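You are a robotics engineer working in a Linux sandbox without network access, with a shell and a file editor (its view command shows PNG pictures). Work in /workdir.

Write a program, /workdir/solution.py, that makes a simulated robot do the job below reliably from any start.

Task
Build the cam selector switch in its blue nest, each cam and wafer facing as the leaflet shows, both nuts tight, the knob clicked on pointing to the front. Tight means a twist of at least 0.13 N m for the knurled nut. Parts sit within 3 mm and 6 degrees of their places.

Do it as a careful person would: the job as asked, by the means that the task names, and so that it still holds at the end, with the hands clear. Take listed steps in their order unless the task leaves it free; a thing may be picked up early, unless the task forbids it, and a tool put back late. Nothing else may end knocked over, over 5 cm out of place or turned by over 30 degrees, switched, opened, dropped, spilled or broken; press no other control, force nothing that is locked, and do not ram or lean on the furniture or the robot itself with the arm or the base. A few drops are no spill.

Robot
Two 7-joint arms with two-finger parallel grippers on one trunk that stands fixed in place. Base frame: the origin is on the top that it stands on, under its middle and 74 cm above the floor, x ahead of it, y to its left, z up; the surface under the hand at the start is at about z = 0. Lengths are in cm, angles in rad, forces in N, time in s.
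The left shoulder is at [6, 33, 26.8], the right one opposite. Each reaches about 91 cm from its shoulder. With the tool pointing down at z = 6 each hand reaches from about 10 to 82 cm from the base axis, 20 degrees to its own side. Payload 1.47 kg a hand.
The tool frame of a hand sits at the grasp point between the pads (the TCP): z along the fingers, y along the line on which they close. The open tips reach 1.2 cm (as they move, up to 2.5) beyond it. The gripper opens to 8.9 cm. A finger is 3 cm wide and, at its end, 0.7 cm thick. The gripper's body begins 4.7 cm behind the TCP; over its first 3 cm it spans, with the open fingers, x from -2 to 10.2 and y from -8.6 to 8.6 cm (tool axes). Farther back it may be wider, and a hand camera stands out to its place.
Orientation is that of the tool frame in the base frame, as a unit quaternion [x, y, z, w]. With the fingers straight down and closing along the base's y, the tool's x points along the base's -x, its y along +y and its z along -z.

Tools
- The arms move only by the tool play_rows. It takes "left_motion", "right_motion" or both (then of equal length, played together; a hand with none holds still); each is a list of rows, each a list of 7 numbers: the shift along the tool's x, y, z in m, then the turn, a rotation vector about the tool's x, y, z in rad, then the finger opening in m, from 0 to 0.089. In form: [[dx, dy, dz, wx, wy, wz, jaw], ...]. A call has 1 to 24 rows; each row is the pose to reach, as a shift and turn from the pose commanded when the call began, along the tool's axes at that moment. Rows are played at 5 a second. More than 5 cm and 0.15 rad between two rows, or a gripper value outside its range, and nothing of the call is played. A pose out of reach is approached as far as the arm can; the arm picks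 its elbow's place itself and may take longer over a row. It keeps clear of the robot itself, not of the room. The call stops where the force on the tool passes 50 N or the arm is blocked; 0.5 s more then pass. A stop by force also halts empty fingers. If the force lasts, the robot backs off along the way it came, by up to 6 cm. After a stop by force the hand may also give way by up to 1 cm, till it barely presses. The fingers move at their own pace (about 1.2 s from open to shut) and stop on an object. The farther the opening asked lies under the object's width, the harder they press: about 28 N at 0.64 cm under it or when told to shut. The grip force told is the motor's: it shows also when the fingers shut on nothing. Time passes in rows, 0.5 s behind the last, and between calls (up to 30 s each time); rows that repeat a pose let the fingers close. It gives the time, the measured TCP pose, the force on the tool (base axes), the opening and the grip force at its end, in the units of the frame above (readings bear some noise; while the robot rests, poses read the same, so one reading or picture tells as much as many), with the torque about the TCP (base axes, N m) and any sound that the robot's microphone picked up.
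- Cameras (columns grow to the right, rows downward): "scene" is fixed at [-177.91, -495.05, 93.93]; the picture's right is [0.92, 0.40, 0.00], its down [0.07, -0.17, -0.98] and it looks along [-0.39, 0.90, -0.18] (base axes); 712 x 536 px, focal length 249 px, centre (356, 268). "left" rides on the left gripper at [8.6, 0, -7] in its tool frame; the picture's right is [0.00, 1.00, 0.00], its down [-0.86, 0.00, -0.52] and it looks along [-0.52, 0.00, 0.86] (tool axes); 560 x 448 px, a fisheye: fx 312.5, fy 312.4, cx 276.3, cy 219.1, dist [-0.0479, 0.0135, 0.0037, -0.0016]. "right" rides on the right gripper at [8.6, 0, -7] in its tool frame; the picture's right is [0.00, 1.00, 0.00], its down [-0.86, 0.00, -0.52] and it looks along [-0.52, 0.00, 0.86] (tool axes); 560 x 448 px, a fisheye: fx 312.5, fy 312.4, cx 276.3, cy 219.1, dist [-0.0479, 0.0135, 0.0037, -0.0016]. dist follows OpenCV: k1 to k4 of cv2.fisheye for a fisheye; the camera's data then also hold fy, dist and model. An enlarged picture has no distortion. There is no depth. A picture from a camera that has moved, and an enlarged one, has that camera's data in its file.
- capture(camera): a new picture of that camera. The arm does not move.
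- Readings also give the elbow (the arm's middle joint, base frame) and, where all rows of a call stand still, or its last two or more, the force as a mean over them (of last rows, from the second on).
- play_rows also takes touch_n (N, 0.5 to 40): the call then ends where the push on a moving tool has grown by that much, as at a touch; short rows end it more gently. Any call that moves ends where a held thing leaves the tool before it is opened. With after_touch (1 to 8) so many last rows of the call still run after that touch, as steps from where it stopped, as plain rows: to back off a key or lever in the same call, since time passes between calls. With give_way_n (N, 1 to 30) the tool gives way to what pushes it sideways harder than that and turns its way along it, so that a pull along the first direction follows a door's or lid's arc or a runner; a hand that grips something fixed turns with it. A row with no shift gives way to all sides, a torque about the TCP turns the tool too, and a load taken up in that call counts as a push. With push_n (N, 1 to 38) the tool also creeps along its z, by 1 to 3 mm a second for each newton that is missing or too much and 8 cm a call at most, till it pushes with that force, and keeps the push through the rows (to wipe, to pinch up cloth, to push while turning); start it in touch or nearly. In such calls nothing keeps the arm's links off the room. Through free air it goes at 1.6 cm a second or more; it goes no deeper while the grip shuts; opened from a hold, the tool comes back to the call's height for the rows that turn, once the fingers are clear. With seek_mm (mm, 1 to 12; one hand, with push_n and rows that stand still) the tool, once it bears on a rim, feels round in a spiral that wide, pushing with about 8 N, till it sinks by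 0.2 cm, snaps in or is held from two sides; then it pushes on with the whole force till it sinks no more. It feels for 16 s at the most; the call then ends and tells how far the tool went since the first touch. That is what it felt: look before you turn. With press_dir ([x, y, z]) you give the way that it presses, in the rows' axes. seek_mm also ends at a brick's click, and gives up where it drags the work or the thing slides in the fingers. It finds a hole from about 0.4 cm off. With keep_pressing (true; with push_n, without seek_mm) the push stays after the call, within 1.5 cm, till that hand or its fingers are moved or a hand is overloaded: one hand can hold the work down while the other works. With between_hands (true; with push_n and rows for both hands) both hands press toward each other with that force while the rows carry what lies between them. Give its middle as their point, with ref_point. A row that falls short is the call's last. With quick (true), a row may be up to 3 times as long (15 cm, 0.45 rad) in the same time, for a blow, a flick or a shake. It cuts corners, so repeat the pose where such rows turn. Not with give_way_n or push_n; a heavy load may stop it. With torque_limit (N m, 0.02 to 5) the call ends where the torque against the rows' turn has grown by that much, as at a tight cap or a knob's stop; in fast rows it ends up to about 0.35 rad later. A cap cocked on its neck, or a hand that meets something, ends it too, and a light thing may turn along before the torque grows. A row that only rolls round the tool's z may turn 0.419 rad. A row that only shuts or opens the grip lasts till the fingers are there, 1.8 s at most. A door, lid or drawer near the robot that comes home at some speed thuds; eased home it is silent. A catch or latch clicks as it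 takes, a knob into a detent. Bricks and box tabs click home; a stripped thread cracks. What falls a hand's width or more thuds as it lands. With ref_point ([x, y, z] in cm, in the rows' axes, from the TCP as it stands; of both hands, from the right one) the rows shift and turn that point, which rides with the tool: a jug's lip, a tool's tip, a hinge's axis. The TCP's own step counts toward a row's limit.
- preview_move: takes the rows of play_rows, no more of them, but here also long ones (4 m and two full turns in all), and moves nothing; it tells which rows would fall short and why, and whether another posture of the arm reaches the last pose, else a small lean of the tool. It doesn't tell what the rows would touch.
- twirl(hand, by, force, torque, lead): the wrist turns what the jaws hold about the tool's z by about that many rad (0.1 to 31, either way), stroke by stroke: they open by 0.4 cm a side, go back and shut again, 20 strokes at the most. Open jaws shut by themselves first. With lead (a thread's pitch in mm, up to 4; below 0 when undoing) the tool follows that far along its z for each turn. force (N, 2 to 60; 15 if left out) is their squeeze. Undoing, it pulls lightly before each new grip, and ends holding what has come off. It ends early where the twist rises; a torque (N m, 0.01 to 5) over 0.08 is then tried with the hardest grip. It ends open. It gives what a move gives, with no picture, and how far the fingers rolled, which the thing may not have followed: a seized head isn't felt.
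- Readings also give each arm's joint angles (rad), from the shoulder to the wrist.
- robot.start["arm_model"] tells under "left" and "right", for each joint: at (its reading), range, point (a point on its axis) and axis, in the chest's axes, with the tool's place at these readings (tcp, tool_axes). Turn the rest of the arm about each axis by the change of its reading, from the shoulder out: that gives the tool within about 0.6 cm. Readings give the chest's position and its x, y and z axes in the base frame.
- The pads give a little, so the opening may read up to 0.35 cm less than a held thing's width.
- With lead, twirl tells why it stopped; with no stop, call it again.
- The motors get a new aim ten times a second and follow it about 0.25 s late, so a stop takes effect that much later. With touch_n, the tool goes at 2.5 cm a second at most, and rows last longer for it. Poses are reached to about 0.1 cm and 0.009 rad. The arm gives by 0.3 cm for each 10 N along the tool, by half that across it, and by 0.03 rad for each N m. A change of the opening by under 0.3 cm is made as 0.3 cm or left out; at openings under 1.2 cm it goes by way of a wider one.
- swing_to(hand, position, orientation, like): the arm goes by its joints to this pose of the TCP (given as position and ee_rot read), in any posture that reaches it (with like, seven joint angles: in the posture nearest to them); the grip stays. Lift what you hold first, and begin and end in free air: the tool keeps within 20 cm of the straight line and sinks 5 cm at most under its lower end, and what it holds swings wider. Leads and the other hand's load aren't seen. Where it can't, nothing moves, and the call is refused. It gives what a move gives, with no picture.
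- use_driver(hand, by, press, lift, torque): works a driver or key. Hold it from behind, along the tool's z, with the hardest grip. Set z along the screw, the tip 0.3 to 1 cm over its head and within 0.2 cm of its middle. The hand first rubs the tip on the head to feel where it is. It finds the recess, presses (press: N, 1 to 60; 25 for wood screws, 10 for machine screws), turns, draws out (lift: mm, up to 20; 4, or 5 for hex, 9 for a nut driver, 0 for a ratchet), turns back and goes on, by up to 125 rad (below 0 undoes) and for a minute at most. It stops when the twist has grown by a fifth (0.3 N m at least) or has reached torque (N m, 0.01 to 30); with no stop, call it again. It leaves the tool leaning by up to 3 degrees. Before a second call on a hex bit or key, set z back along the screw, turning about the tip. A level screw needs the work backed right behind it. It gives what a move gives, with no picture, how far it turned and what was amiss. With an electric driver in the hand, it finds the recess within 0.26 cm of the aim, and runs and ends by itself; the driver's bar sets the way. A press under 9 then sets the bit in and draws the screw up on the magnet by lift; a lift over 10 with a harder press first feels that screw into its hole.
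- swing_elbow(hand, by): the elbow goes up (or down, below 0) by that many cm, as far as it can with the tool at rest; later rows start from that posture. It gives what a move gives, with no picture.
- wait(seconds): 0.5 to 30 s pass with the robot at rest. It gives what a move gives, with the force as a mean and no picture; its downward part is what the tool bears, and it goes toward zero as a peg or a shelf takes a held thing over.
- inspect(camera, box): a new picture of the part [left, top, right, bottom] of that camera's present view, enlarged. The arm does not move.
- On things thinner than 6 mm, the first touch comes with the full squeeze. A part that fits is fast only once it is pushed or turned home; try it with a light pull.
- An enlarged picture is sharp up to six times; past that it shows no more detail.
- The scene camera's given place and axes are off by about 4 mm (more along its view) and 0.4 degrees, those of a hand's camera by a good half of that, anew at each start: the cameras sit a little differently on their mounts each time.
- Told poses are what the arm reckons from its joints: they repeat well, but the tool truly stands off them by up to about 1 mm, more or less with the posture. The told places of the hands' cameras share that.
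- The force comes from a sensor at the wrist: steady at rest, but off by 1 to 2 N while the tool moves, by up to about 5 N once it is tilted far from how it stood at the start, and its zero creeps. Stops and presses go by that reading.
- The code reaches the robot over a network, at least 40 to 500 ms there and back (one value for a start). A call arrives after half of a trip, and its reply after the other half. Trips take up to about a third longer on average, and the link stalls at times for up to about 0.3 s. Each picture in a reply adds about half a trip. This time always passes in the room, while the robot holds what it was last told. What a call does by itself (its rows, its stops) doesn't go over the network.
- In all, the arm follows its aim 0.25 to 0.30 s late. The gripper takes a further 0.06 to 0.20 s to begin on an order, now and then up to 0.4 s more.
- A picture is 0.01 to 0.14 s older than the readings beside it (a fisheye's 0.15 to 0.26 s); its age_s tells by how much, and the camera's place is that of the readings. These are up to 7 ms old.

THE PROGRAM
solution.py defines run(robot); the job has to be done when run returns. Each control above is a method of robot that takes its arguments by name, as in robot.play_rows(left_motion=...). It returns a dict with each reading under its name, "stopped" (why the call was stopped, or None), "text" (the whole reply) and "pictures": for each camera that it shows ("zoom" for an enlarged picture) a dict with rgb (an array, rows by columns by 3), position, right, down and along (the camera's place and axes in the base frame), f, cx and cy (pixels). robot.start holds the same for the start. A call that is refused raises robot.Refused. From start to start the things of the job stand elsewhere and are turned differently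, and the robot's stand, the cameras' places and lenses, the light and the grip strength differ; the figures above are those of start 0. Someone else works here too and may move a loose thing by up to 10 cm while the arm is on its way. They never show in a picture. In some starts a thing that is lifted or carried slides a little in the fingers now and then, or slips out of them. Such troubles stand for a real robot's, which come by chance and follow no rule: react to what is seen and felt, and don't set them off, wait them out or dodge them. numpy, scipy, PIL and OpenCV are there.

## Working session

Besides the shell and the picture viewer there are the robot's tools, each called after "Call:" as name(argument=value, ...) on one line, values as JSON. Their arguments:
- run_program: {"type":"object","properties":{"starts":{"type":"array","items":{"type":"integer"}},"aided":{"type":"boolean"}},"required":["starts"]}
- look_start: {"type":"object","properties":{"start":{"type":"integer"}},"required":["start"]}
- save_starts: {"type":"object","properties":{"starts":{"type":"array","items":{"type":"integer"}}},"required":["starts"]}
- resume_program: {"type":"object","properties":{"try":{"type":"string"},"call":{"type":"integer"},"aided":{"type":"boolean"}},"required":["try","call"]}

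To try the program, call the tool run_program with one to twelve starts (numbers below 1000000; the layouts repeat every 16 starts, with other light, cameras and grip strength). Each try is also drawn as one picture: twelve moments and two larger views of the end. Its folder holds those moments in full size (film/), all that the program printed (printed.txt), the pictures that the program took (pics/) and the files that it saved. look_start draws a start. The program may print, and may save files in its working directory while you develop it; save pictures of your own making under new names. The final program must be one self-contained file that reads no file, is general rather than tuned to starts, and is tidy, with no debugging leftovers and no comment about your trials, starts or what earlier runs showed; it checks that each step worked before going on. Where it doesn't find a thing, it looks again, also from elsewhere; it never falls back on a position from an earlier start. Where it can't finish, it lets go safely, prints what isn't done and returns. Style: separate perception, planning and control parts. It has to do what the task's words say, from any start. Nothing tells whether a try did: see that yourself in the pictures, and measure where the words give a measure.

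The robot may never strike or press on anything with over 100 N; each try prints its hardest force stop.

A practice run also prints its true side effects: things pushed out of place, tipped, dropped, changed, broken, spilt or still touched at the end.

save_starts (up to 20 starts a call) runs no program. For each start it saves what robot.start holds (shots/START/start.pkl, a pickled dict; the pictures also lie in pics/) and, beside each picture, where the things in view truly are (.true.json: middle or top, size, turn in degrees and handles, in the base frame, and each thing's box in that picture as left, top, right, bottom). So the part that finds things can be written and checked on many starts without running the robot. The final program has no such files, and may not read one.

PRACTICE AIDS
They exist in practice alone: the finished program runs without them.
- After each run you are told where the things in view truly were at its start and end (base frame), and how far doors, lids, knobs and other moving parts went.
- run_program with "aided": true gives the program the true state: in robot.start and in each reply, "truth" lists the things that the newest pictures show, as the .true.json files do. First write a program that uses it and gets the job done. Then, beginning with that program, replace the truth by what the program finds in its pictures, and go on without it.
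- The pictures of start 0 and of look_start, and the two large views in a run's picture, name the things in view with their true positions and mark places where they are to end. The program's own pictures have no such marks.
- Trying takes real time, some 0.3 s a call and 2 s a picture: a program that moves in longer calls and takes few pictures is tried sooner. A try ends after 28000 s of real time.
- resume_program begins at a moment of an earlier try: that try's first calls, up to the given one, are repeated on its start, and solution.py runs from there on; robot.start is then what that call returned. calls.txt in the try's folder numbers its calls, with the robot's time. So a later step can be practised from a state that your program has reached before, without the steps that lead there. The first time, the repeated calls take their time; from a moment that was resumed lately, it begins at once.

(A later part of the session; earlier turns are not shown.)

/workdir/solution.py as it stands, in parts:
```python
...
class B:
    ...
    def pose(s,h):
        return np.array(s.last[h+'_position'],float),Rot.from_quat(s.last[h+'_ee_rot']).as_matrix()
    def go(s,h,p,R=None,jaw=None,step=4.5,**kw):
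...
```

```bash
cd /workdir; head -17 runs/007_start0/printed.txt | cut -c1-120
```

```text
swing [31, -4, 15] [ 0.79 -0.18  0.07  2.48  0.02  0.85 -2.3 ] [ 0.79 -0.18  0.07  2.48  0.01  0.85 -2.29] [30.96, -3.97
[0, 0, 0] [31.01, -4.0, 14.99] [0.0, 1.0, 0.0, 0.002] [0.0, -0.1, 0.0] 7.0
[0, 0, 0] [31.01, -3.99, 14.99] [0.0, 1.0, 0.0, 0.002] [0.1, -0.4, 0.3] 7.8
[0, 0, 0] [31.01, -4.0, 14.99] [0.0, 1.0, 0.0, 0.002] [0.0, -0.3, 0.0] 8.7
[0, 0, 0] [31.01, -3.99, 14.99] [0.0, 1.0, 0.0, 0.002] [0.3, -0.2, 0.1] 9.5
[0.02, 0, 0] [31.01, -4.0, 14.99] [0.0, 1.0, 0.0, 0.002] [0.1, -0.2, 0.0] 10.3
[0.02, 0, 0] [31.01, -4.0, 14.99] [0.0, 1.0, 0.0, 0.002] [-0.1, -0.3, -0.1] 11.1
[0.02, 0, 0] [30.92, -4.02, 14.99] [0.0, 1.0, 0.0, 0.002] [0.1, -0.3, 0.2] 12.0
[0.02, 0, 0] [30.93, -4.02, 15.0] [0.0, 1.0, 0.0, 0.002] [0.1, -0.2, 0.1] 12.8
[0.02, 0, 0] [30.93, -4.02, 15.0] [0.0, 1.0, 0.0, 0.002] [0.1, -0.4, 0.2] 13.6
[0.02, 0, 0] [30.93, -4.02, 15.0] [0.0, 1.0, 0.0, 0.002] [0.2, -0.2, 0.1] 14.4
[0.02, 0, 0] [30.86, -3.95, 15.0] [0.0, 1.0, -0.001, 0.002] [0.1, -0.4, 0.2] 15.2
[0.02, 0, 0] [30.87, -3.96, 15.0] [0.0, 1.0, 0.0, 0.002] [0.2, -0.2, 0.0] 16.1
[0.02, 0, 0] [30.77, -4.01, 14.97] [0.0, 1.0, 0.0, 0.002] [0.3, -0.2, 0.0] 16.9
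[0.02, 0, 0] [30.77, -4.01, 14.97] [0.0, 1.0, 0.0, 0.002] [-0.2, -0.1, -0.1] 17.7
[-0.02, 0, 0] [30.77, -4.01, 14.97] [0.0, 1.0, 0.0, 0.002] [0.2, 0.0, -0.1] 18.5
[-0.02, 0, 0] [30.77, -4.01, 14.97] [0.0, 1.0, 0.0, 0.002] [0.2, -0.2, -0.1] 19.3
```

```bash
mkdir -p /workdir/dev/src; cd /workdir/dev/src
cat > 00_head.py <<'E'
"""Builds the cam selector switch in its nest with two arms and their hand cameras.

Lengths are in cm and angles in rad. A pose is a 4 x 4 matrix in the base frame.
The file has five parts: geometry, shapes, perception, planning and control.
"""
import itertools
from dataclasses import dataclass, field

import cv2
import numpy as np
from scipy import ndimage
from scipy.spatial import ConvexHull
from scipy.spatial.transform import Rotation

# ======================================================================================
# Geometry
# ======================================================================================


def wrap(angle):
    return (angle + np.pi) % (2 * np.pi) - np.pi


def rot_z(angle):
    c, s, o = np.cos(angle), np.sin(angle), np.zeros(np.shape(angle))
    return np.stack([c, -s, o, s, c, o, o, o, o + 1], -1).reshape(o.shape + (3, 3))


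def rot_y(angle):
    c, s, o = np.cos(angle), np.sin(angle), np.zeros(np.shape(angle))
    return np.stack([c, o, s, o, o + 1, o, -s, o, c], -1).reshape(o.shape + (3, 3))


def frame(position=(0, 0, 0), rotation=np.eye(3)):
    pose = np.eye(4)
    pose[:3, :3], pose[:3, 3] = rotation, position
    return pose


def level(x=0.0, y=0.0, z=0.0, yaw=0.0):
    return frame((x, y, z), rot_z(yaw))


def twist(six):
    """The pose given by a shift and a rotation vector."""
    return frame(six[:3], Rotation.from_rotvec(six[3:]).as_matrix())


def untwist(pose):
    return np.r_[pose[:3, 3], Rotation.from_matrix(pose[:3, :3]).as_rotvec()]


def inverse(pose):
    return frame(-pose[:3, :3].T @ pose[:3, 3], pose[:3, :3].T)


def apply(pose, points):
    return np.asarray(points, float) @ pose[:3, :3].T + pose[:3, 3]


def raised(pose, height):
    return level(z=height) @ pose


def yaw_of(pose):
    return np.arctan2(pose[1, 0] - pose[0, 1], pose[0, 0] + pose[1, 1])


def tilt_of(pose):
    return np.arccos(np.clip(pose[2, 2], -1, 1))


def apart(a, b):
    """Level distance between two poses."""
    return np.linalg.norm(a[:2, 3] - b[:2, 3])


def unit(vectors):
    return vectors / np.maximum(np.linalg.norm(vectors, axis=-1, keepdims=True), 1e-9)


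DOWN = frame(rotation=np.diag([-1.0, 1.0, -1.0]))  # tool pointing down, its camera toward -x


E
cat > 10_shapes.py <<'E'
# ======================================================================================
# Shapes: the parts, the furniture and the gripper as convex solids and drawn outlines
# ======================================================================================


class Solid:
    """A convex body with its edges and the faces that meet in them."""

    def __init__(self, corners):
        corners = np.asarray(corners, float)
        hull = ConvexHull(corners)
        self.corners = corners[hull.vertices]
        self.planes = np.unique(hull.equations.round(6), axis=0)
        edges = [(*corners[np.delete(hull.simplices[i], k)], hull.equations[i, :3], hull.equations[j, :3])
                 for i, others in enumerate(hull.neighbors) for k, j in enumerate(others)
                 if i < j and hull.equations[i, :3] @ hull.equations[j, :3] < 0.9999]
        self.edges = np.array(edges)

    def distance(self, points):
        """A lower bound of the distance; below 0 inside."""
        return (points @ self.planes[:, :3].T + self.planes[:, 3]).max(-1)

    def hides(self, points, eye, margin):
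        """Whether the body, grown by the margin, stands between the points and the eye."""
        outside = points @ self.planes[:, :3].T + self.planes[:, 3] - margin
        rate = (eye - points) @ self.planes[:, :3].T
        rate = np.where(np.abs(rate) < 1e-9, 1e-9, rate)
        crossing = -outside / rate
        enters = np.where(rate < 0, crossing, 0).max(1)
        leaves = np.where(rate > 0, crossing, 1).min(1)
        return np.maximum(enters, 0) < np.minimum(leaves, 1)


def rectangle(x0, x1, y0, y1):
    return np.array([(x0, y0), (x1, y0), (x1, y1), (x0, y1)], float)


def circle(radius, x=0.0, y=0.0, sides=24):
    angles = np.arange(sides) * 2 * np.pi / sides
    return np.c_[x + radius * np.cos(angles), y + radius * np.sin(angles)]


def at_height(outline, z):
    return np.c_[outline, np.full(len(outline), z)]


def loft(*sections):
    return Solid(np.vstack([at_height(outline, z) for outline, z in sections]))


def prism(outline, z0, z1):
    return loft((outline, z0), (outline, z1))


def box(x0, x1, y0, y1, z0, z1):
    return prism(rectangle(x0, x1, y0, y1), z0, z1)


def square(half):
    return rectangle(-half, half, -half, half)


class Shape:
    """A rigid thing: solids, marks on its upper faces, and bulk whose edges are not matched."""

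    def __init__(self, solids, marks=(), bulk=(), spacing=0.15):
        self.solids = list(solids) + list(bulk)
        self.corners = np.vstack([solid.corners for solid in self.solids])
        self.low, self.high = self.corners.min(0), self.corners.max(0)
        self.radius = np.linalg.norm(self.corners[:, :2], axis=1).max()
        up = np.array([0, 0, 1.0])
        samples = [self._sample([(a, b, up, up) for a, b in zip(mark, np.roll(mark, -1, 0))], spacing)
                   for mark in marks]
        for solid in solids:
            own = self._sample(solid.edges, spacing)
            for other in self.solids:
                if other is not solid:
                    own = own[other.distance(own[:, 0]) > 0.02]
            samples.append(own)
        samples = np.concatenate(samples) if samples else np.zeros((0, 4, 3))
        self.points, self.tangents, self.faces = samples[:, 0], samples[:, 1], samples[:, 2:]
        bend = (self.faces[:, 0] * self.faces[:, 1]).sum(1)
        self.drawn = (bend < 0.75) | (bend > 0.99999)

    @staticmethod
    def _sample(edges, spacing):
        samples = []
        for a, b, first, second in edges:
            count = max(1, round(np.linalg.norm(b - a) / spacing))
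            samples += [(a + (b - a) * (k + 0.5) / count, unit(b - a), first, second) for k in range(count)]
        return np.array(samples)

    def distance(self, points):
        return np.min([solid.distance(points) for solid in self.solids], axis=0)

    def hides(self, points, eye, margin):
        return np.any([solid.hides(points, eye, margin) for solid in self.solids], axis=0)

    def seen_from(self, eye):
        """Which edge samples show from a point given in the shape's own frame."""
        facing = (self.faces * unit(eye - self.points)[:, None]).sum(2) > 0
        shown = np.flatnonzero((facing[:, 0] != facing[:, 1]) | (facing.all(1) & self.drawn))
        return shown[~self.hides(self.points[shown], eye, -0.01)]


# Each part's frame lies under its axis, on its lowest face. In the finished switch x runs
# along the line of the studs to the viewer's right, and -y is the front.
STUD_X = 3.3
LAYER = 1.1
NEST_TOP = 1.0
DECK_TOP = 3.0
STUD_TOP = 8.6
SHAFT_TOP = 10.2
PLATE_THICKNESS = 0.25
SIDES = (-1, 1)


def nest_shape():
    bolts = [(5.5 * i, 4.0 * j) for i in SIDES for j in SIDES]
    slab = rectangle(-6.4, 6.4, -4.9, 4.9)
    top = rectangle(-6.3, 6.3, -4.8, 4.8)
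    walls = [box(-2.9, 2.7, -2.2, 2.2, NEST_TOP, NEST_TOP + 1.2)]
    heads = [prism(circle(0.4, x, y, 12), NEST_TOP + 0.1, NEST_TOP + 0.45) for x, y in bolts]
    return Shape([loft((slab, 0), (slab, NEST_TOP - 0.1), (top, NEST_TOP))],
                 [at_height(circle(0.52, x, y), NEST_TOP + 0.08) for x, y in bolts], walls + heads, 0.3)


def base_shape():
    deck = box(-4.1, 4.1, -2.4, 2.4, DECK_TOP - 0.2, DECK_TOP)
    shaft = loft((square(0.3), DECK_TOP), (square(0.3), SHAFT_TOP - 0.3), (square(0.15), SHAFT_TOP))
    studs = [loft((circle(0.23, i * STUD_X), DECK_TOP), (circle(0.23, i * STUD_X), STUD_TOP - 0.1),
                  (circle(0.15, i * STUD_X), STUD_TOP)) for i in SIDES]
    return Shape([deck, shaft, *studs], bulk=[box(-2.2, 2.2, -1.7, 1.7, 0, DECK_TOP - 0.25)])


def cam_shape():
    """The lobe points along x."""
    lobe = np.array([(0.5, -0.95), (1.755, -0.3), (1.85, 0), (1.755, 0.3), (0.5, 0.95)])
    return Shape([prism(circle(1.15), 0, LAYER), prism(lobe, 0, LAYER)],
                 [at_height(square(0.335), LAYER), at_height(circle(0.2, 1.42, sides=12), LAYER)], spacing=0.08)


def wafer_shape():
    """The tabs point along -y."""
    ends = [box(i * 2.4, i * 4.1, -2.42, 2.42, 0, LAYER) for i in SIDES]
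    bars = [box(-2.4, 2.4, j * 2.05, j * 2.42, 0, LAYER) for j in SIDES]
    tabs = [box(i * 2.6, i * 3.25, -3.4, -2.42, 0.5, 0.58) for i in SIDES]
    springs = [box(i * 2.2, i * 2.4, -1.45, 1.45, 0.2, 0.95) for i in SIDES]
    return Shape(ends + bars + tabs, [at_height(circle(0.3, i * STUD_X, sides=16), LAYER) for i in SIDES], springs)


def plate_shape():
    sheet = box(-4.1, 4.1, -2.42, 2.42, 0, PLATE_THICKNESS)
    lips = [box(-2.0, 2.0, j * 2.27, j * 2.42, PLATE_THICKNESS, 0.75) for j in SIDES]
    holes = [at_height(circle(0.31, i * STUD_X, sides=16), PLATE_THICKNESS) for i in SIDES]
    return Shape([sheet, prism(circle(0.68), PLATE_THICKNESS, 1.5), *lips], holes + [at_height(circle(0.46), 1.5)])


def nut_shape():
    return Shape([prism(circle(0.97), 0, 1.1)], [at_height(circle(0.28, sides=16), 1.1)], spacing=0.08)


def knob_shape():
    """The pointer lies along -y."""
    return Shape([prism(circle(1.75, sides=36), 0, 2.0)], [at_height(rectangle(-0.125, 0.125, -1.7, -0.2), 2.0)],
                 spacing=0.1)


SHAPES = {"nest": nest_shape(), "base": base_shape(), "cam": cam_shape(), "wafer": wafer_shape(),
          "plate": plate_shape(), "nut": nut_shape(), "knob": knob_shape()}

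CAMERA_MOUNT = frame((8.6, 0, -7), np.array([[0, -0.855, -0.518], [1, 0, 0], [0, -0.518, 0.855]]))


def tip_reach(opening):
    """How far the finger tips stand beyond the TCP; they move on a 5.5 cm link."""
    return np.sqrt(5.5 ** 2 - (opening / 2 - 0.9) ** 2) - 3.0


def finger_boxes(opening):
    """The fingers and their links in the tool frame, each as x0, x1, y0, y1, z0, z1."""
    y, z = opening / 2, tip_reach(opening)
    half = [(1.5, y, y + 0.7, z - 4.3, z), (1.0, y, y + 1.35, z - 4.3, z - 1.05),
            (1.0, y, y + 1.7, z - 5.2, z - 3.9), (0.8, y + 0.5, y + 4.3, z - 8.0, z - 5.2)]
    return [(-x, x, j * y0, j * y1, z0, z1) for x, y0, y1, z0, z1 in half for j in SIDES]


def gripper_shape(opening):
    """What of the gripper its camera can see."""
    return Shape([], bulk=[box(*b) for b in finger_boxes(opening) + [(-2.2, 2.2, -5.2, 5.2, -12, -4.6)]])


E
cat > 20_fit.py <<'E'
# ======================================================================================
# Perception
# ======================================================================================


class Picture:
    """A hand camera's picture with its lens, its pose and the tool that carried it."""

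    def __init__(self, data, tool, opening, correction):
        self.data, self.tool, self.opening = data, tool, opening
        self.rgb = data["rgb"].astype(np.float32)
        self.told = frame(data["position"], np.c_[data["right"], data["down"], data["along"]])
        self.pose = self.told @ correction
        self.gripper = (gripper_shape(opening), tool)

    def pixels(self, local):
        """Where points given in the camera's frame show."""
        return lens_pixels(self.data, local)

    def project(self, points):
        return self.pixels(apply(inverse(self.pose), points))

    def holds(self, pixels, border=2):
        rows, columns = self.rgb.shape[:2]
        return ((pixels >= border) & (pixels <= np.array([columns, rows]) - 1 - border)).all(-1)

    def sample(self, pixels):
        pixels = np.asarray(pixels, np.float32)
        grid = pixels.reshape(-1, pixels.shape[-2], 2)
        colours = cv2.remap(self.rgb, grid, None, cv2.INTER_LINEAR, borderMode=cv2.BORDER_REPLICATE)
        return colours.reshape(pixels.shape[:-1] + (3,))

    def shows(self, points, others=()):
        """Which points lie in the picture, hidden neither by the gripper nor by the other things."""
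        local = apply(inverse(self.pose), points)
        shown = self.holds(self.pixels(local)) & (local[:, 2] > 1)
        for (shape, pose), margin in [(self.gripper, 0.08)] + [(other, 0.03) for other in others]:
            back = inverse(pose)
            shown[shown] = ~shape.hides(apply(back, points[shown]), apply(back, self.pose[:3, 3]), margin)
        return shown


def lens_pixels(lens, local):
    across, depth = local[..., :2], local[..., 2:]
    if lens.get("model") == "fisheye":
        radius = np.maximum(np.linalg.norm(across, axis=-1, keepdims=True), 1e-9)
        angle = np.arctan2(radius, depth)
        flat = across / radius * angle * np.polyval([*lens["dist"][::-1], 1.0], angle ** 2)
    else:
        flat = across / np.maximum(depth, 1e-3)
    return flat * (lens["f"], lens.get("fy", lens["f"])) + (lens["cx"], lens["cy"]) - PIXEL_CENTRE


PIXEL_CENTRE = 0.5


def edge_samples(picture, shape, pose, others):
    """The shape's edge samples that show in the picture, with their pixels and unit normals there."""
    shown = shape.seen_from(apply(inverse(pose), picture.pose[:3, 3]))
    shown = shown[picture.shows(apply(pose, shape.points[shown]), others)]
    points = shape.points[shown]
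    pixels = picture.project(apply(pose, points))
    along = unit(picture.project(apply(pose, points + 0.02 * shape.tangents[shown])) - pixels)
    return points, pixels, along @ np.array([[0.0, 1.0], [-1.0, 0.0]])


def find_edges(picture, pixels, normals, reach):
    """For each sample, the offset along its normal to the likeliest edge, and that edge's contrast."""
    steps = np.arange(-int(reach) - 6, int(reach) + 7)
    line = pixels[:, None] + steps[:, None] * normals[:, None]
    along = normals[:, None, ::-1] * (1, -1)
    profile = np.mean([picture.sample(line + k * along) for k in (-2, -1, 0, 1, 2)], axis=0)
    slope = np.linalg.norm(ndimage.gaussian_filter1d(profile, 1.2, axis=1, order=1), axis=2)
    slope /= (profile.mean((1, 2))[:, None] + 40) / 140
    peaks = (slope == ndimage.maximum_filter1d(slope, 3, axis=1)) & (np.abs(steps) <= reach) & (slope > 2.0)
    merit = peaks * np.sqrt(np.minimum(slope, 20)) * np.exp(-(steps / reach) ** 2)
    rows, best = np.arange(len(pixels)), np.clip(merit.argmax(1), 1, len(steps) - 2)
    before, peak, after = (slope[rows, best + k] for k in (-1, 0, 1))
    fraction = 0.5 * (after - before) / np.maximum(2 * peak - before - after, 1e-6)
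    return steps[best] + np.clip(fraction, -0.5, 0.5), np.where(merit.max(1) > 0, peak, 0)


def fit_edges(views, place, spread, reach):
    """Fits parameters so that shapes lie on the edges in pictures.

    views lists (picture, shape, other things); place(parameters, i) gives the poses of view i's
    camera and shape; spread says how far each parameter is expected from 0, and reach how far (cm)
    edges may lie from the first guess. Returns the parameters, their deviations and the share of
    the edges that was found.
    """
    spread = np.asarray(spread, float)
    free = np.flatnonzero(spread > 0)
    values, information, share = np.zeros(len(spread)), np.diag(spread[free] ** -2.0), 0.0

    def pixels_of(parameters, i, points):
        camera, pose = place(parameters, i)
        return views[i][0].pixels(apply(inverse(camera) @ pose, points))

    for shrink in (1, 0.7, 0.5, 0.3, 0.2, 0.12, 0.08, 0.0, 0.0):
        slopes, offsets, weights, widths = [], [], [], []
        for i, (picture, shape, others) in enumerate(views):
            picture.pose, pose = place(values, i)
            points, pixels, normals = edge_samples(picture, shape, pose, others)
            if len(points) < 8:
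                continue
            scale = picture.data["f"] / np.linalg.norm(pose[:3, 3] - picture.pose[:3, 3])
            width = max(4.0, reach * shrink * scale)
            offset, contrast = find_edges(picture, pixels, normals, width)
            nudged = [pixels_of(values + 1e-4 * np.eye(len(values))[k], i, points) for k in free]
            slopes.append(((np.array(nudged) - pixels) * normals).sum(2).T / 1e-4)
            offsets.append(offset)
            weights.append(np.minimum(contrast / 8, 1))
            widths.append(np.full(len(offset), width))
        if not slopes:
            return values, spread, 0.0
        slope, offset, weight, width = map(np.concatenate, (slopes, offsets, weights, widths))
        step, prior = np.zeros(len(free)), np.diag(spread[free] ** -2.0)
        for _ in range(6):
            misfit = (offset - slope @ step) / (width / 4)
            trust = weight / (1 + misfit ** 2) ** 1.5 / width ** 2
            information = slope.T @ (slope * trust[:, None]) + prior
            step = np.linalg.solve(information, slope.T @ (trust * offset) - prior @ values[free])
        values[free] += step
        share = np.mean((weight > 0) & (np.abs(offset - slope @ step) < 2.5))
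    deviations = np.zeros(len(spread))
    deviations[free] = np.sqrt(np.diag(np.linalg.inv(information)))
    return values, deviations, share


@dataclass
class Fit:
    pose: np.ndarray
    share: float
    deviations: np.ndarray


def fit_pose(pictures, shape, guess, spread, reach, others=(), pivot=(0, 0, 0)):
    """The pose near the guess at which the shape matches the pictures.

    spread holds three shifts along the base's axes and three turns about the shape's pivot.
    """
    centre = frame(apply(guess, pivot))

    def pose_of(six):
        return centre @ twist(six) @ inverse(centre) @ guess

    values, deviations, share = fit_edges([(picture, shape, others) for picture in pictures],
                                          lambda six, i: (pictures[i].pose, pose_of(six)), spread, reach)
    return Fit(pose_of(values), share, deviations)


def fit_camera(pictures, nest, others=()):
    """From views of the nest with the tool rolled: the correction of the camera's told pose, and the nest."""
    def place(values, i):
        return pictures[i].told @ twist(values[:6]), nest @ level(values[6], values[7], 0, values[8])

    spread = [0.3] * 3 + [0.006] * 3 + [1.0, 1.0, 0.1]
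    values, deviations, share = fit_edges([(p, SHAPES["nest"], others) for p in pictures], place, spread, 0.6)
    return twist(values[:6]), Fit(place(values, 0)[1], share, deviations)


E
cat > 30_kin.py <<'E'
# ======================================================================================
# Planning
# ======================================================================================


class Kinematics:
    """One arm: a ball shoulder, an offset elbow and an offset wrist."""

    UPPER, FORE, HAND = np.array([5.25, 0, 29.3]), np.array([-7.75, 0, 34.25]), np.array([-7.6, 0, 24.68])
    FLANGE = np.diag([-1.0, -1.0, 1.0])

    def __init__(self, start, hand):
        model = start["arm_model"][hand]
        self.shoulder = np.add(start["chest position"], model["point"][0])
        self.limits = np.array(model["range"])
        sense = np.sign(model["axis"][0][2])
        self.senses = np.array([sense, 1, sense, 1, sense, 1, sense])

    def forward(self, joints):
        """Elbows, wrists and tool poses for rows of joint angles."""
        angles = np.atleast_2d(joints) * self.senses
        turns = [rot_z(angles[:, 0])]
        for i in range(1, 7):
            turns.append(turns[-1] @ (rot_y if i % 2 else rot_z)(angles[:, i]))
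        elbows = self.shoulder + turns[2] @ self.UPPER
        wrists = elbows + turns[3] @ self.FORE
        tools = np.tile(np.eye(4), (len(angles), 1, 1))
        tools[:, :3, :3], tools[:, :3, 3] = turns[6] @ self.FLANGE, wrists + turns[5] @ self.HAND
        return elbows, wrists, tools

    def postures(self, tool):
        """All postures that reach the tool pose, for a grid of angles of the last joint."""
        roll = np.linspace(-3.0, 3.0, 121)
        hand = tool[:3, :3] @ self.FLANGE @ rot_z(-roll)
        span = tool[:3, 3] - hand @ self.HAND - self.shoulder
        upper, fore = np.linalg.norm(self.UPPER), np.linalg.norm(self.FORE)
        cosine = ((span ** 2).sum(1) - upper ** 2 - fore ** 2) / (2 * upper * fore)
        elbow = (np.arccos(np.clip(cosine, -1, 1)) + np.arctan2(self.UPPER[0], self.UPPER[2])
                 - np.arctan2(self.FORE[0], self.FORE[2]))
        in_fore, in_hand = rot_y(-elbow) @ self.UPPER + self.FORE, np.einsum("nji,nj->ni", hand, span)
        sine = -in_hand[:, 1] / in_fore[:, 0]
        solvable, found = (np.abs(cosine) < 1) & (np.abs(sine) < 1), []
        for turn in (np.arcsin(np.clip(sine, -1, 1)), wrap(np.pi - np.arcsin(np.clip(sine, -1, 1)))):
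            bend = wrap(np.arctan2(in_fore[:, 0] * np.cos(turn), in_fore[:, 2])
                        - np.arctan2(in_hand[:, 0], in_hand[:, 2]))
            ball = hand @ rot_y(-bend) @ rot_z(-turn) @ rot_y(-elbow)
            for s in SIDES:
                found.append(np.c_[np.arctan2(s * ball[:, 1, 2], s * ball[:, 0, 2]),
                                   s * np.arccos(np.clip(ball[:, 2, 2], -1, 1)),
                                   np.arctan2(s * ball[:, 2, 1], -s * ball[:, 2, 0]),
                                   elbow, turn, bend, roll][solvable])
        found = np.vstack(found) * self.senses
        return found[self.margins(found).min(1) > 0.04]

    def margins(self, joints):
        return np.minimum(joints - self.limits[:, 0], self.limits[:, 1] - joints)

    def strain(self, joints):
        """How awkward postures are: joints near their ends, a low or stretched elbow, a wound-up shoulder."""
        wanted = np.array([0.5, 0.3, 0.5, 0.25, 0.3, 0.3, 0.45])
        cramped = (np.maximum(1 - self.margins(joints) / wanted, 0) ** 2).sum(1)
        elbows, wrists, _ = self.forward(joints)
        sideways = unit(np.cross(wrists - self.shoulder, (0, 0, 1)))
        swung = ((elbows - self.shoulder) * sideways).sum(1) / 15
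        low = np.maximum(38 - elbows[:, 2], 0) / 5
        stretched = np.maximum(0.8 - joints[:, 3], 0) / 0.15
        flipped = np.abs(joints[:, 4]) > np.pi / 2
        wound = (joints[:, 0] ** 2 + joints[:, 2] ** 2) / 8
        return 8 * cramped + swung ** 2 + low ** 2 + stretched ** 2 + 1.5 * flipped + wound

    def site_postures(self, tools, near):
        """Postures for the first tool pose from which the others follow smoothly; the best come first."""
        first = last = self.postures(tools[0])
        if not len(first):
            return []
        cost = self.strain(first)
        for tool in tools[1:]:
            following = self.postures(tool)
            if not len(following):
                return []
            last = following[np.linalg.norm(last[:, None] - following, axis=2).argmin(1)]
            jump = np.abs(last - first).max(1)
            cost = np.maximum(cost, self.strain(last)) + 100 * (jump > 1.1)
        cost = cost + 0.15 * np.abs(first - near).sum(1)
        chosen = []
        for i in np.argsort(cost):
            if cost[i] < 14 and all(np.abs(first[i] - other).max() > 0.7 for _, other in chosen):
                chosen.append((cost[i], first[i]))
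        return chosen[:4]


E
cat > 40_arm.py <<'E'
# ======================================================================================
# Control
# ======================================================================================


class Trouble(Exception):
    """A step did not work."""


class Arm:
    """Moves one arm and takes its camera's pictures."""

    def __init__(self, robot, hand):
        self.robot, self.hand = robot, hand
        self.kinematics = Kinematics(robot.start, hand)
        self.lens = robot.start["pictures"][hand]
        self.correction = np.eye(4)
        self._read(robot.start)
        self.aim, self.jaw = self.tool, min(self.opening, 8.9)

    def _read(self, reply):
        def own(name):
            return reply[f"{self.hand}_{name}"]

        self.reply = reply
        self.tool = frame(own("position"), Rotation.from_quat(own("ee_rot")).as_matrix())
        self.joints, self.force = np.array(own("joint angles")), np.array(own("force"))
        self.opening, self.squeeze = own("finger_gap"), own("grasp_force")

    def _rows(self, goal, step, turn):
        six = untwist(inverse(self.aim) @ goal)
        count = max(1, int(np.ceil(max(np.linalg.norm(six[:3]) / step, np.linalg.norm(six[3:]) / turn))))
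        return [six * (k + 1) / count for k in range(count)]

    def _motion(self, rows):
        return {f"{self.hand}_motion": [[*map(float, np.r_[row[:3] / 100, row[3:]]), self.jaw / 100] for row in rows]}

    def _settle_aim(self, goal):
        """Keeps the commanded pose as the reference, unless the tool ended somewhere else."""
        miss = untwist(inverse(goal) @ self.tool)
        arrived = not self.reply["stopped"] and np.linalg.norm(miss[:3]) < 0.6 and np.linalg.norm(miss[3:]) < 0.03
        self.aim = goal if arrived else self.tool
        return arrived

    def move(self, goal, step=3.0, rest=0, **options):
        """Goes in a straight line, so many cm a row; tells whether the goal was reached."""
        while True:
            rows = self._rows(goal, step, 0.12)
            last = len(rows) + rest <= 24
            rows = rows + rows[-1:] * rest if last else rows[:min(24, len(rows) - 1)]
            end = self.aim @ twist(rows[-1])
            self._read(self.robot.play_rows(**self._motion(rows), **options))
            arrived = self._settle_aim(end)
            if last or not arrived:
                return arrived

    def can_move(self, goals):
        """Whether straight moves through the goals stay in reach and clear of the robot itself."""
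        rows = [untwist(inverse(self.aim) @ goal) for goal in goals]
        return "every row is in reach" in self.robot.preview_move(**self._motion(rows))["text"]

    def swing(self, goal, joints):
        try:
            self._read(self.robot.swing_to(
                hand=self.hand, position=goal[:3, 3].tolist(), like=list(map(float, joints)),
                orientation=Rotation.from_matrix(goal[:3, :3]).as_quat().tolist()))
        except self.robot.Refused as refusal:
            print('DBG refused', refusal)
            return False
        return self._settle_aim(goal)

    def set_jaw(self, opening):
        self.jaw = float(np.clip(opening, 0, 8.9))
        self.move(self.aim, rest=2)

    def picture_from(self, data):
        return Picture(data, self.tool, self.opening, self.correction)

    def look(self):
        return self.picture_from(self.robot.capture(camera=self.hand)["pictures"][self.hand])

    def zoom(self, points, border=0.0):
        """An enlarged picture of the square round these points."""
        local = apply(inverse(self.tool @ CAMERA_MOUNT), points)
        pixels = lens_pixels(self.lens, local)
        size = np.array(self.lens["rgb"].shape[1::-1])
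        half = np.ptp(pixels, axis=0).max() / 2 + border * self.lens["f"] / np.linalg.norm(local.mean(0))
        half = np.clip(half, 45, size.min() / 2 - 1)
        middle = np.clip((pixels.min(0) + pixels.max(0)) / 2, half, size - 1 - half)
        corners = [int(round(v)) for v in (*(middle - half), *(middle + half))]
        return self.picture_from(self.robot.inspect(camera=self.hand, box=corners)["pictures"]["zoom"])


E
cat > /workdir/dev/dbg.py <<'E'
import pickle as _pk
np.set_printoptions(precision=3, suppress=True, linewidth=160)
def keep(pic, name, **extra):
    _pk.dump(dict(data=pic.data, tool=pic.tool, opening=pic.opening, correction=inverse(pic.told) @ pic.pose, **extra), open(name + '.pkl', 'wb'))
def load(name):
    d = _pk.load(open(name, 'rb')); p = Picture(d['data'], d['tool'], d['opening'], d['correction']); p.extra = d; return p
def overlay(pic, items, others=(), scale=1):
    im = cv2.resize(pic.data['rgb'][:, :, ::-1].copy(), None, fx=scale, fy=scale, interpolation=cv2.INTER_CUBIC)
    for k, (shape, pose) in enumerate(items):
        pts, px, n = edge_samples(pic, shape, pose, others)
        for u in px:
            cv2.circle(im, tuple(((u + 0.5) * scale * 16 - 8).round().astype(int)), 14, [(255, 0, 255), (0, 255, 255), (255, 255, 0)][k % 3], -1, cv2.LINE_AA, 4)
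    return im
def tile(ims, cols, path):
    h = max(i.shape[0] for i in ims); w = max(i.shape[1] for i in ims)
    W = np.zeros((h * ((len(ims) + cols - 1) // cols), w * cols, 3), np.uint8)
    for k, i in enumerate(ims): W[k // cols * h:k // cols * h + i.shape[0], k % cols * w:k % cols * w + i.shape[1]] = i
    cv2.imwrite(path, W)
def show(pose):
    return '[%.3f %.3f %.3f | yaw %.2f tilt %.2f %.2f]' % (*pose[:3, 3], np.degrees(yaw_of(pose)), np.degrees(pose[0, 2]), np.degrees(pose[1, 2]))
E
cat > /workdir/dev/env.py <<'E'
import glob, json
for _f in sorted(glob.glob('/workdir/dev/src/*.py')) + ['/workdir/dev/dbg.py']:
    exec(compile(open(_f).read(), _f, 'exec'))
E
cd /workdir; cat > dev/exp1.py <<'E'
def goto(arm, tools):
    for c, q in arm.kinematics.site_postures(tools, arm.joints):
        if arm.swing(tools[0], q):
            return True
    print('cannot go', arm.hand, tools[0][:3,3]); return False
def run(robot):
    arms = {h: Arm(robot, h) for h in ('left', 'right')}
    truth = {}
    def note(r):
        for t in r.get('truth', {}).get('things', []) if isinstance(r.get('truth'), dict) else r.get('truth', []): truth[(t['name'], tuple(t['centre']))] = t
    for h, a in arms.items(): keep(a.picture_from(a.lens), 'sv_%s_start' % h)
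    note(robot.start)
    def park(a):
        s = 1 if a.hand == 'left' else -1
        goto(a, [level(18, 60 * s, 30, np.pi + s * 1.1) @ DOWN])
    for a in arms.values():
        if a.tool[2, 3] < 29: a.move(raised(a.aim, 30 - a.tool[2, 3]))
        park(a)
    for h, a in arms.items():
        s = 1 if h == 'left' else -1
        for k, (x, y, yaw) in enumerate([(38, 46, np.pi), (36, 14, np.pi), (29, 12, 0.1), (27, 46, 1.0)]):
            if goto(a, [level(x, y * s, 31, yaw * s) @ DOWN]):
                a.move(a.aim)
                r = robot.capture(camera=h); note(r)
                keep(a.picture_from(r['pictures'][h]), 'sv_%s_%d' % (h, k))
                print(h, k, a.joints, a.reply['clock'])
        park(a)
    _pk.dump(list(truth.values()), open('truth.pkl', 'wb'))
E
cat dev/src/*.py dev/dbg.py dev/exp1.py > solution.py; python3 -c "
import time; t=time.time()
exec(open('solution.py').read()); print(time.time()-t, {k:len(s.points) for k,s in SHAPES.items()})
t=time.time(); gripper_shape(3); print(time.time()-t)"
```

```text
0.7392146587371826 {'nest': 564, 'base': 2488, 'cam': 560, 'wafer': 712, 'plate': 710, 'nut': 496, 'knob': 970}
0.003452777862548828
```

Call:
run_program(starts=[0], aided=true)

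```text
start 0: the program ran to its end; ended at 45 s after 28 calls; force stops 0; side effects: none; picture: runs/008_start0/film.png
truly, at the start (base frame, cm): oven thermostat middle [14.8, -2.4, 5.1], turned -31.0 degrees; red switch cam middle [31.9, -17.7, 0.5], turned 26.0 degrees; contact wafer middle [15.1, 20.1, 0.5], turned -85.0 degrees; yellow switch cam middle [35.0, -32.6, 0.5], turned -46.0 degrees; contact wafer middle [41.6, 20.5, 0.5], turned -60.0 degrees; blue switch cam middle [19.3, -32.1, 0.5], turned -85.0 degrees; contact wafer middle [25.4, 42.2, 0.5], turned -139.0 degrees; green switch cam middle [30.4, -26.4, 0.5], turned -168.0 degrees; contact wafer middle [44.8, 40.4, 0.5], turned -109.0 degrees; selector front plate middle [29.9, 13.3, 0.7], turned 180.0 degrees; knurled nut middle [21.5, -13.0, 0.6], turned -128.0 degrees; knurled nut middle [44.2, -19.5, 0.6], turned -96.0 degrees; selector knob middle [25.1, -43.4, 1.0], turned 48.0 degrees; selector switch leaflet middle [60.2, -8.8, 13.3], turned -90.0 degrees
truly, at the end (base frame, cm): oven thermostat middle [14.8, -2.4, 5.1], turned -31.0 degrees; red switch cam middle [31.9, -17.7, 0.5], turned 26.0 degrees; contact wafer middle [15.1, 20.1, 0.5], turned -85.0 degrees; yellow switch cam middle [35.0, -32.6, 0.5], turned -46.0 degrees; contact wafer middle [41.6, 20.5, 0.5], turned -60.0 degrees; blue switch cam middle [19.3, -32.1, 0.5], turned -85.0 degrees; contact wafer middle [25.4, 42.2, 0.5], turned -139.0 degrees; green switch cam middle [30.4, -26.4, 0.5], turned -168.0 degrees; contact wafer middle [44.8, 40.4, 0.5], turned -109.0 degrees; selector front plate middle [29.9, 13.3, 0.7], turned 180.0 degrees; knurled nut middle [44.2, -19.5, 0.6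], turned -96.0 degrees; selector knob middle [25.1, -43.4, 1.0], turned 48.0 degrees
left 0 [-0.281 -0.456 -0.084  2.239 -0.038  1.36  -0.349] 9.6
left 1 [ 0.494 -0.421  0.058  2.213  0.024  1.351  0.539] 13.9
left 2 [ 0.658 -0.574  0.065  2.325  0.031  1.393 -2.332] 19.0
left 3 [-0.342 -0.824 -0.14   2.463 -0.101  1.497 -2.571] 22.1
right 0 [-0.279 -0.457 -0.086  2.241 -0.038  1.356 -0.347] 28.4
right 1 [ 0.496 -0.422  0.056  2.217  0.024  1.347  0.543] 32.8
right 2 [ 0.653 -0.578  0.066  2.328  0.035  1.389 -2.34 ] 37.8
right 3 [-0.339 -0.826 -0.14   2.466 -0.106  1.496 -2.569] 40.8
```

```bash
cd /workdir; cat > /tmp/c.py <<'E'
exec(open('/workdir/dev/env.py').read())
tile([load(f'runs/008_start0/sv_{h}_{k}.pkl').data['rgb'][:,:,::-1] for h in('left','right') for k in range(4)],4,'/tmp/m1.png')
print(len(_pk.load(open('runs/008_start0/truth.pkl','rb'))))
E
python3 /tmp/c.py
```

```text
14
```

View /tmp/m1.png

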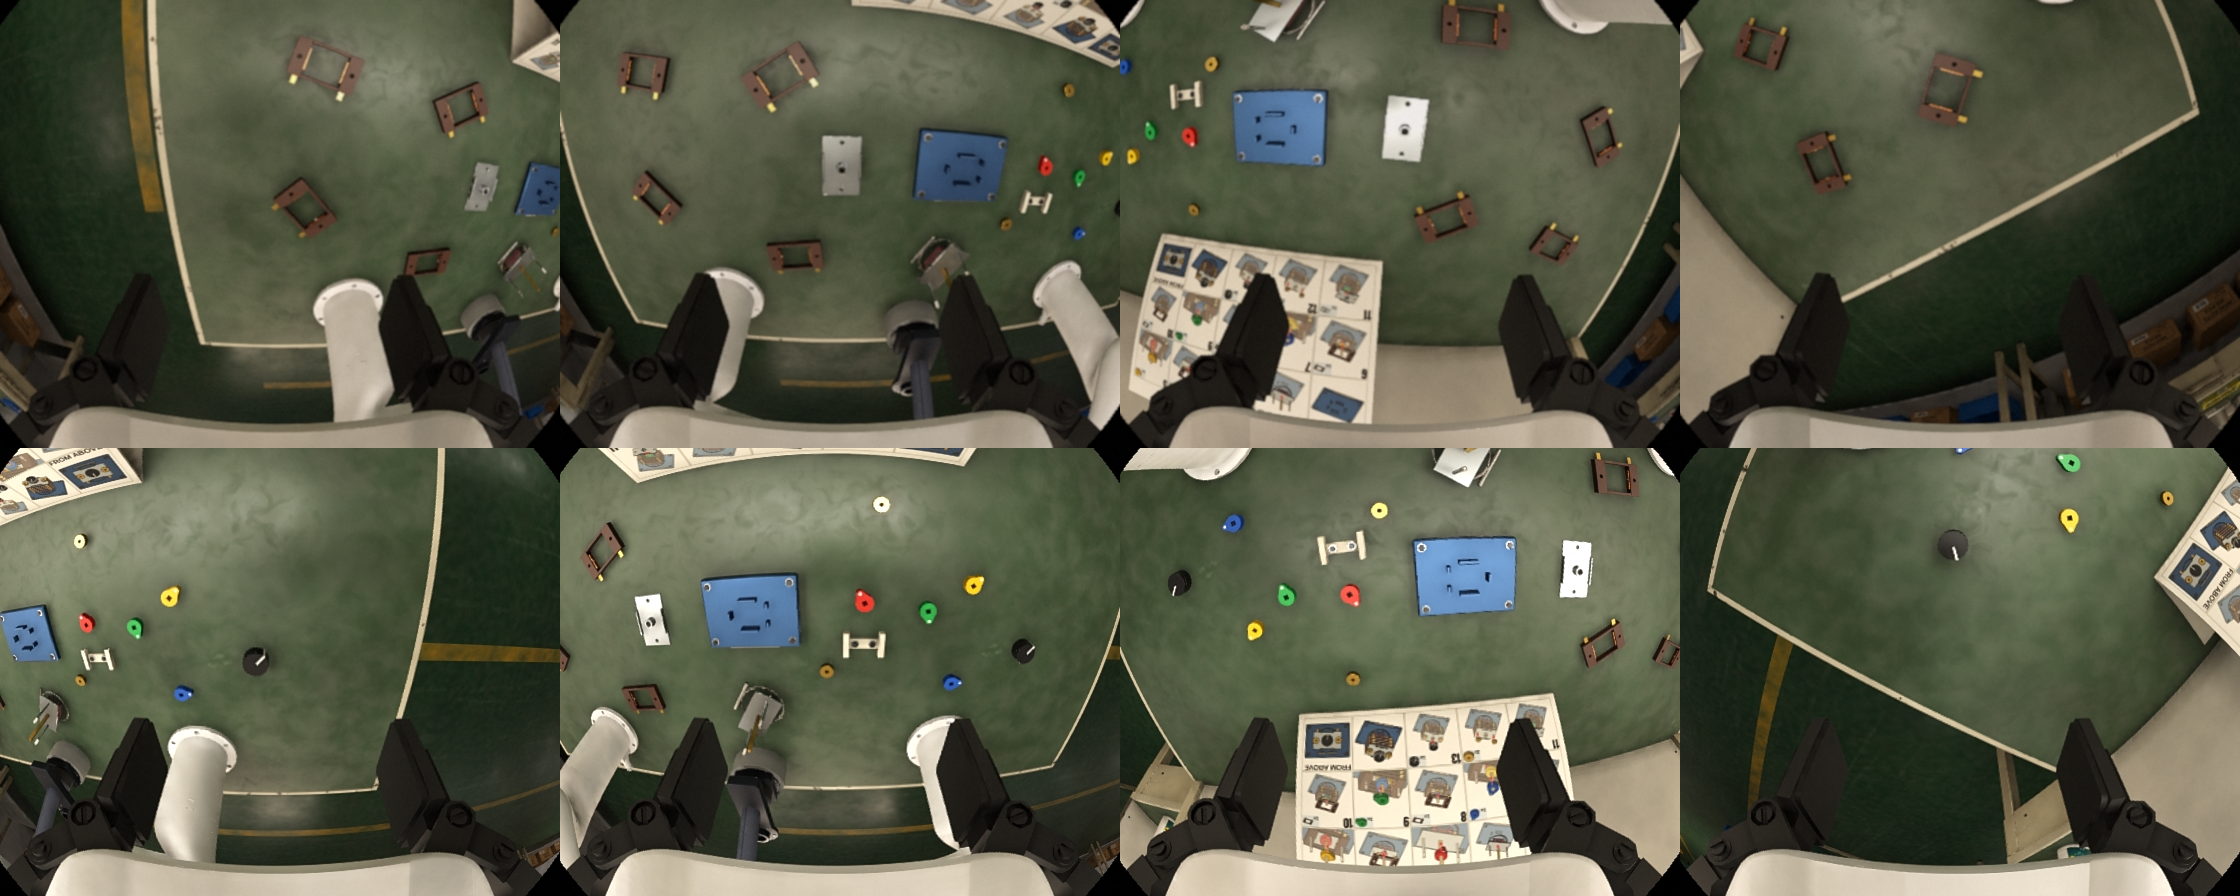

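```bash
cd /workdir; cat > dev/src/22_detect.py <<'E'
class Map:
    """Pictures laid over one another on a level plane; edges at that height reinforce each other."""

    def __init__(self, pictures, height, area, scale=8.0):
        self.origin, self.scale, self.height = np.array([area[0], area[2]], float), scale, height
        rows, columns = (int(np.ceil((area[k + 1] - area[k]) * scale / 4)) for k in (0, 2))
        coarse = (np.moveaxis(np.mgrid[:rows, :columns], 0, -1) * 4 + 1.5) / scale + self.origin
        points = at_height(coarse.reshape(-1, 2), height)
        size = (columns * 4, rows * 4)
        edges, colours = np.zeros(size[::-1], np.complex64), np.zeros(size[::-1] + (3,), np.float32)
        total = np.full(size[::-1], 1e-6, np.float32)
        for picture in pictures:
            rays = picture.pose[:3, 3] - points
            detail = picture.data["f"] * rays[:, 2] / (rays ** 2).sum(1)
            weight = (np.minimum(detail / 10, 1) ** 3 * picture.shows(points)).reshape(rows, columns)
            weight = cv2.resize(cv2.erode(weight.astype(np.float32), np.ones((3, 3))), size)
            if weight.max() < 0.02:
                continue
            flat = picture.sample(cv2.resize(picture.project(points).reshape(rows, columns, 2), size))
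            edges += weight * self._directions(flat)
            colours += weight[..., None] * flat
            total += weight
        self.edges, self.colours = edges / (total + 0.02), colours / total[..., None]

    @staticmethod
    def _directions(flat):
        """Edge normals as complex numbers of twice their angle, of length 1 at clear edges."""
        smooth = cv2.GaussianBlur(np.log(flat + 25), (0, 0), 1.0)
        dx, dy = (cv2.Sobel(smooth, cv2.CV_32F, *order, scale=1 / 8) for order in ((0, 1), (1, 0)))
        xx, yy, xy = (dx * dx).sum(2), (dy * dy).sum(2), (dx * dy).sum(2)
        return (xx - yy + 2j * xy) / (xx + yy + 0.045 ** 2)

    def colour_at(self, points):
        cells = np.rint((points[:, :2] - self.origin) * self.scale).astype(int)
        cells = np.clip(cells, 0, np.array(self.edges.shape) - 1)
        return self.colours[cells[:, 0], cells[:, 1]]

    def correlate(self, image, points, weights, yaws, harmonic):
        """For each cell, the best match of weighted points with the image over the yaws, and that yaw."""
        pad = int(np.abs(points).max() * 1.42 * self.scale) + 2
        shape = [cv2.getOptimalDFTSize(n + pad) for n in image.shape]
        spectrum = fft.fft2(image.astype(np.complex64), shape)
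        best, best_yaw = np.full(image.shape, -np.inf, np.float32), np.zeros(image.shape, np.float32)
        for yaw in yaws:
            cells = np.rint(points @ rot_z(yaw)[:2, :2].T * self.scale).astype(int)
            kernel = np.zeros(shape, np.complex64)
            np.add.at(kernel, tuple(cells.T), weights * np.exp(1j * harmonic * yaw))
            score = fft.ifft2(spectrum * fft.fft2(kernel).conj()).real[:image.shape[0], :image.shape[1]]
            best_yaw[score > best] = yaw
            best = np.maximum(best, score)
        return best, best_yaw

    def peaks(self, score, yaws, spacing, least):
        """Poses on the map's plane at the local maxima of the score; the best come first."""
        tops = (score == ndimage.maximum_filter(score, int(2 * spacing * self.scale) + 1)) & (score > least)
        found = [(score[tuple(cell)], level(*(self.origin + cell / self.scale), self.height, yaws[tuple(cell)]))
                 for cell in np.argwhere(tops)]
        return sorted(found, key=lambda peak: -peak[0])

    def match(self, kind, least):
        """Where the top outline of this kind of part shows."""
        shape, (top, period) = SHAPES[kind], OUTLINES[kind]
        outline = shape.drawn & (np.abs(shape.points[:, 2] - top) < 0.09) & (np.abs(shape.tangents[:, 2]) < 0.01)
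        tangents = shape.tangents[outline, 0] + 1j * shape.tangents[outline, 1]
        yaws = np.arange(0, period, min(0.3 / shape.radius, 0.17)) if period else [0.0]
        score, yaw = self.correlate(self.edges, shape.points[outline, :2], -tangents ** 2 / len(tangents), yaws, 2)
        return [(value, raised(pose, -top)) for value, pose in self.peaks(score, yaw, 0.6 * shape.radius, least)]


# For each kind: the height of its top outline, and the turn after which that outline repeats.
OUTLINES = {"nest": (NEST_TOP, np.pi), "base": (DECK_TOP, np.pi), "cam": (LAYER, 2 * np.pi),
            "wafer": (LAYER, np.pi), "plate": (PLATE_THICKNESS, np.pi), "nut": (1.1, 0), "knob": (2.0, 0)}
BENCH = (0, 62, -76, 76)


E
sed -i 's/from scipy import ndimage/from scipy import fft, ndimage/' dev/src/00_head.py
cat > /tmp/c.py <<'E'
exec(open('/workdir/dev/env.py').read())
import time
pics=[load(f) for f in sorted(glob.glob('runs/008_start0/sv_*.pkl'))]
for k in OUTLINES:
    t=time.time(); m=Map(pics,OUTLINES[k][0],BENCH); t1=time.time()
    r=m.match(k,0.2)
    print(k,'%.1f %.1f'%(t1-t,time.time()-t1),[('%.2f'%s,*p[:2,3].round(1).tolist(),int(np.degrees(yaw_of(p)))) for s,p in r[:7]])
    if k=='cam':
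        e=m.edges; hsv=np.dstack([(np.angle(e)+np.pi)/2/np.pi*179,np.full(e.shape,255),np.abs(e)*255]).astype(np.uint8)
        tile([m.colours[::-1,::-1,::-1].astype(np.uint8),cv2.cvtColor(hsv,cv2.COLOR_HSV2BGR)[::-1,::-1]],1,'/tmp/m1.png')
E
python3 /tmp/c.py
```

```text
nest 0.8 0.8 [('0.63', 30.8, -3.1, 89), ('0.26', 30.8, 9.5, 89), ('0.25', 55.1, 6.1, 89), ('0.25', 18.6, -72.0, 179), ('0.23', 5.8, -72.0, 179), ('0.23', 55.0, -23.8, 87), ('0.23', 34.6, -72.0, 179)]
base 0.7 0.5 [('0.53', 30.2, 13.1, 0), ('0.46', 14.9, -2.5, 148), ('0.39', 16.8, -68.1, 0), ('0.39', 53.2, -24.9, 90), ('0.39', 7.2, -70.1, 90), ('0.38', 50.1, 61.6, 0), ('0.37', 43.8, 61.6, 0)]
cam 0.8 0.4 [('0.63', 19.5, -31.9, -81), ('0.57', 34.9, -32.5, -44), ('0.53', 30.9, -26.5, -164), ('0.53', 31.8, -18.0, 27), ('0.45', 21.8, -13.1, -90), ('0.41', 44.1, -19.2, -71), ('0.30', 25.8, -17.8, -90)]
wafer 0.8 0.5 [('0.57', 30.1, 13.1, 0), ('0.47', 15.9, 20.1, 93), ('0.44', 26.1, 42.0, 39), ('0.44', 41.9, 20.8, 119), ('0.39', 45.0, 40.1, 72), ('0.29', 31.5, 1.1, 0), ('0.28', 31.5, -7.2, 0)]
plate 0.8 0.5 [('0.66', 30.2, 13.2, 0), ('0.38', 15.9, 20.4, 93), ('0.34', 26.0, 42.1, 39), ('0.30', 45.0, 40.0, 72), ('0.29', 11.2, -72.1, 90), ('0.28', 42.9, 20.9, 119), ('0.28', 16.2, -32.4, 3)]
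nut 0.8 0.0 [('0.68', 21.8, -13.0, 0), ('0.63', 44.1, -19.2, 0), ('0.61', 19.5, -31.9, 0), ('0.57', 31.8, -18.0, 0), ('0.57', 34.6, -32.0, 0), ('0.52', 31.0, -26.5, 0), ('0.34', 26.9, 2.5, 0)]
knob 0.8 0.0 [('0.35', 20.2, -31.6, 0), ('0.33', 25.0, -43.5, 0), ('0.29', 10.9, -68.2, 0), ('0.25', 16.9, -4.4, 0), ('0.25', 30.4, -25.6, 0), ('0.24', 32.2, -17.6, 0), ('0.23', 53.6, -0.2, 0)]
```

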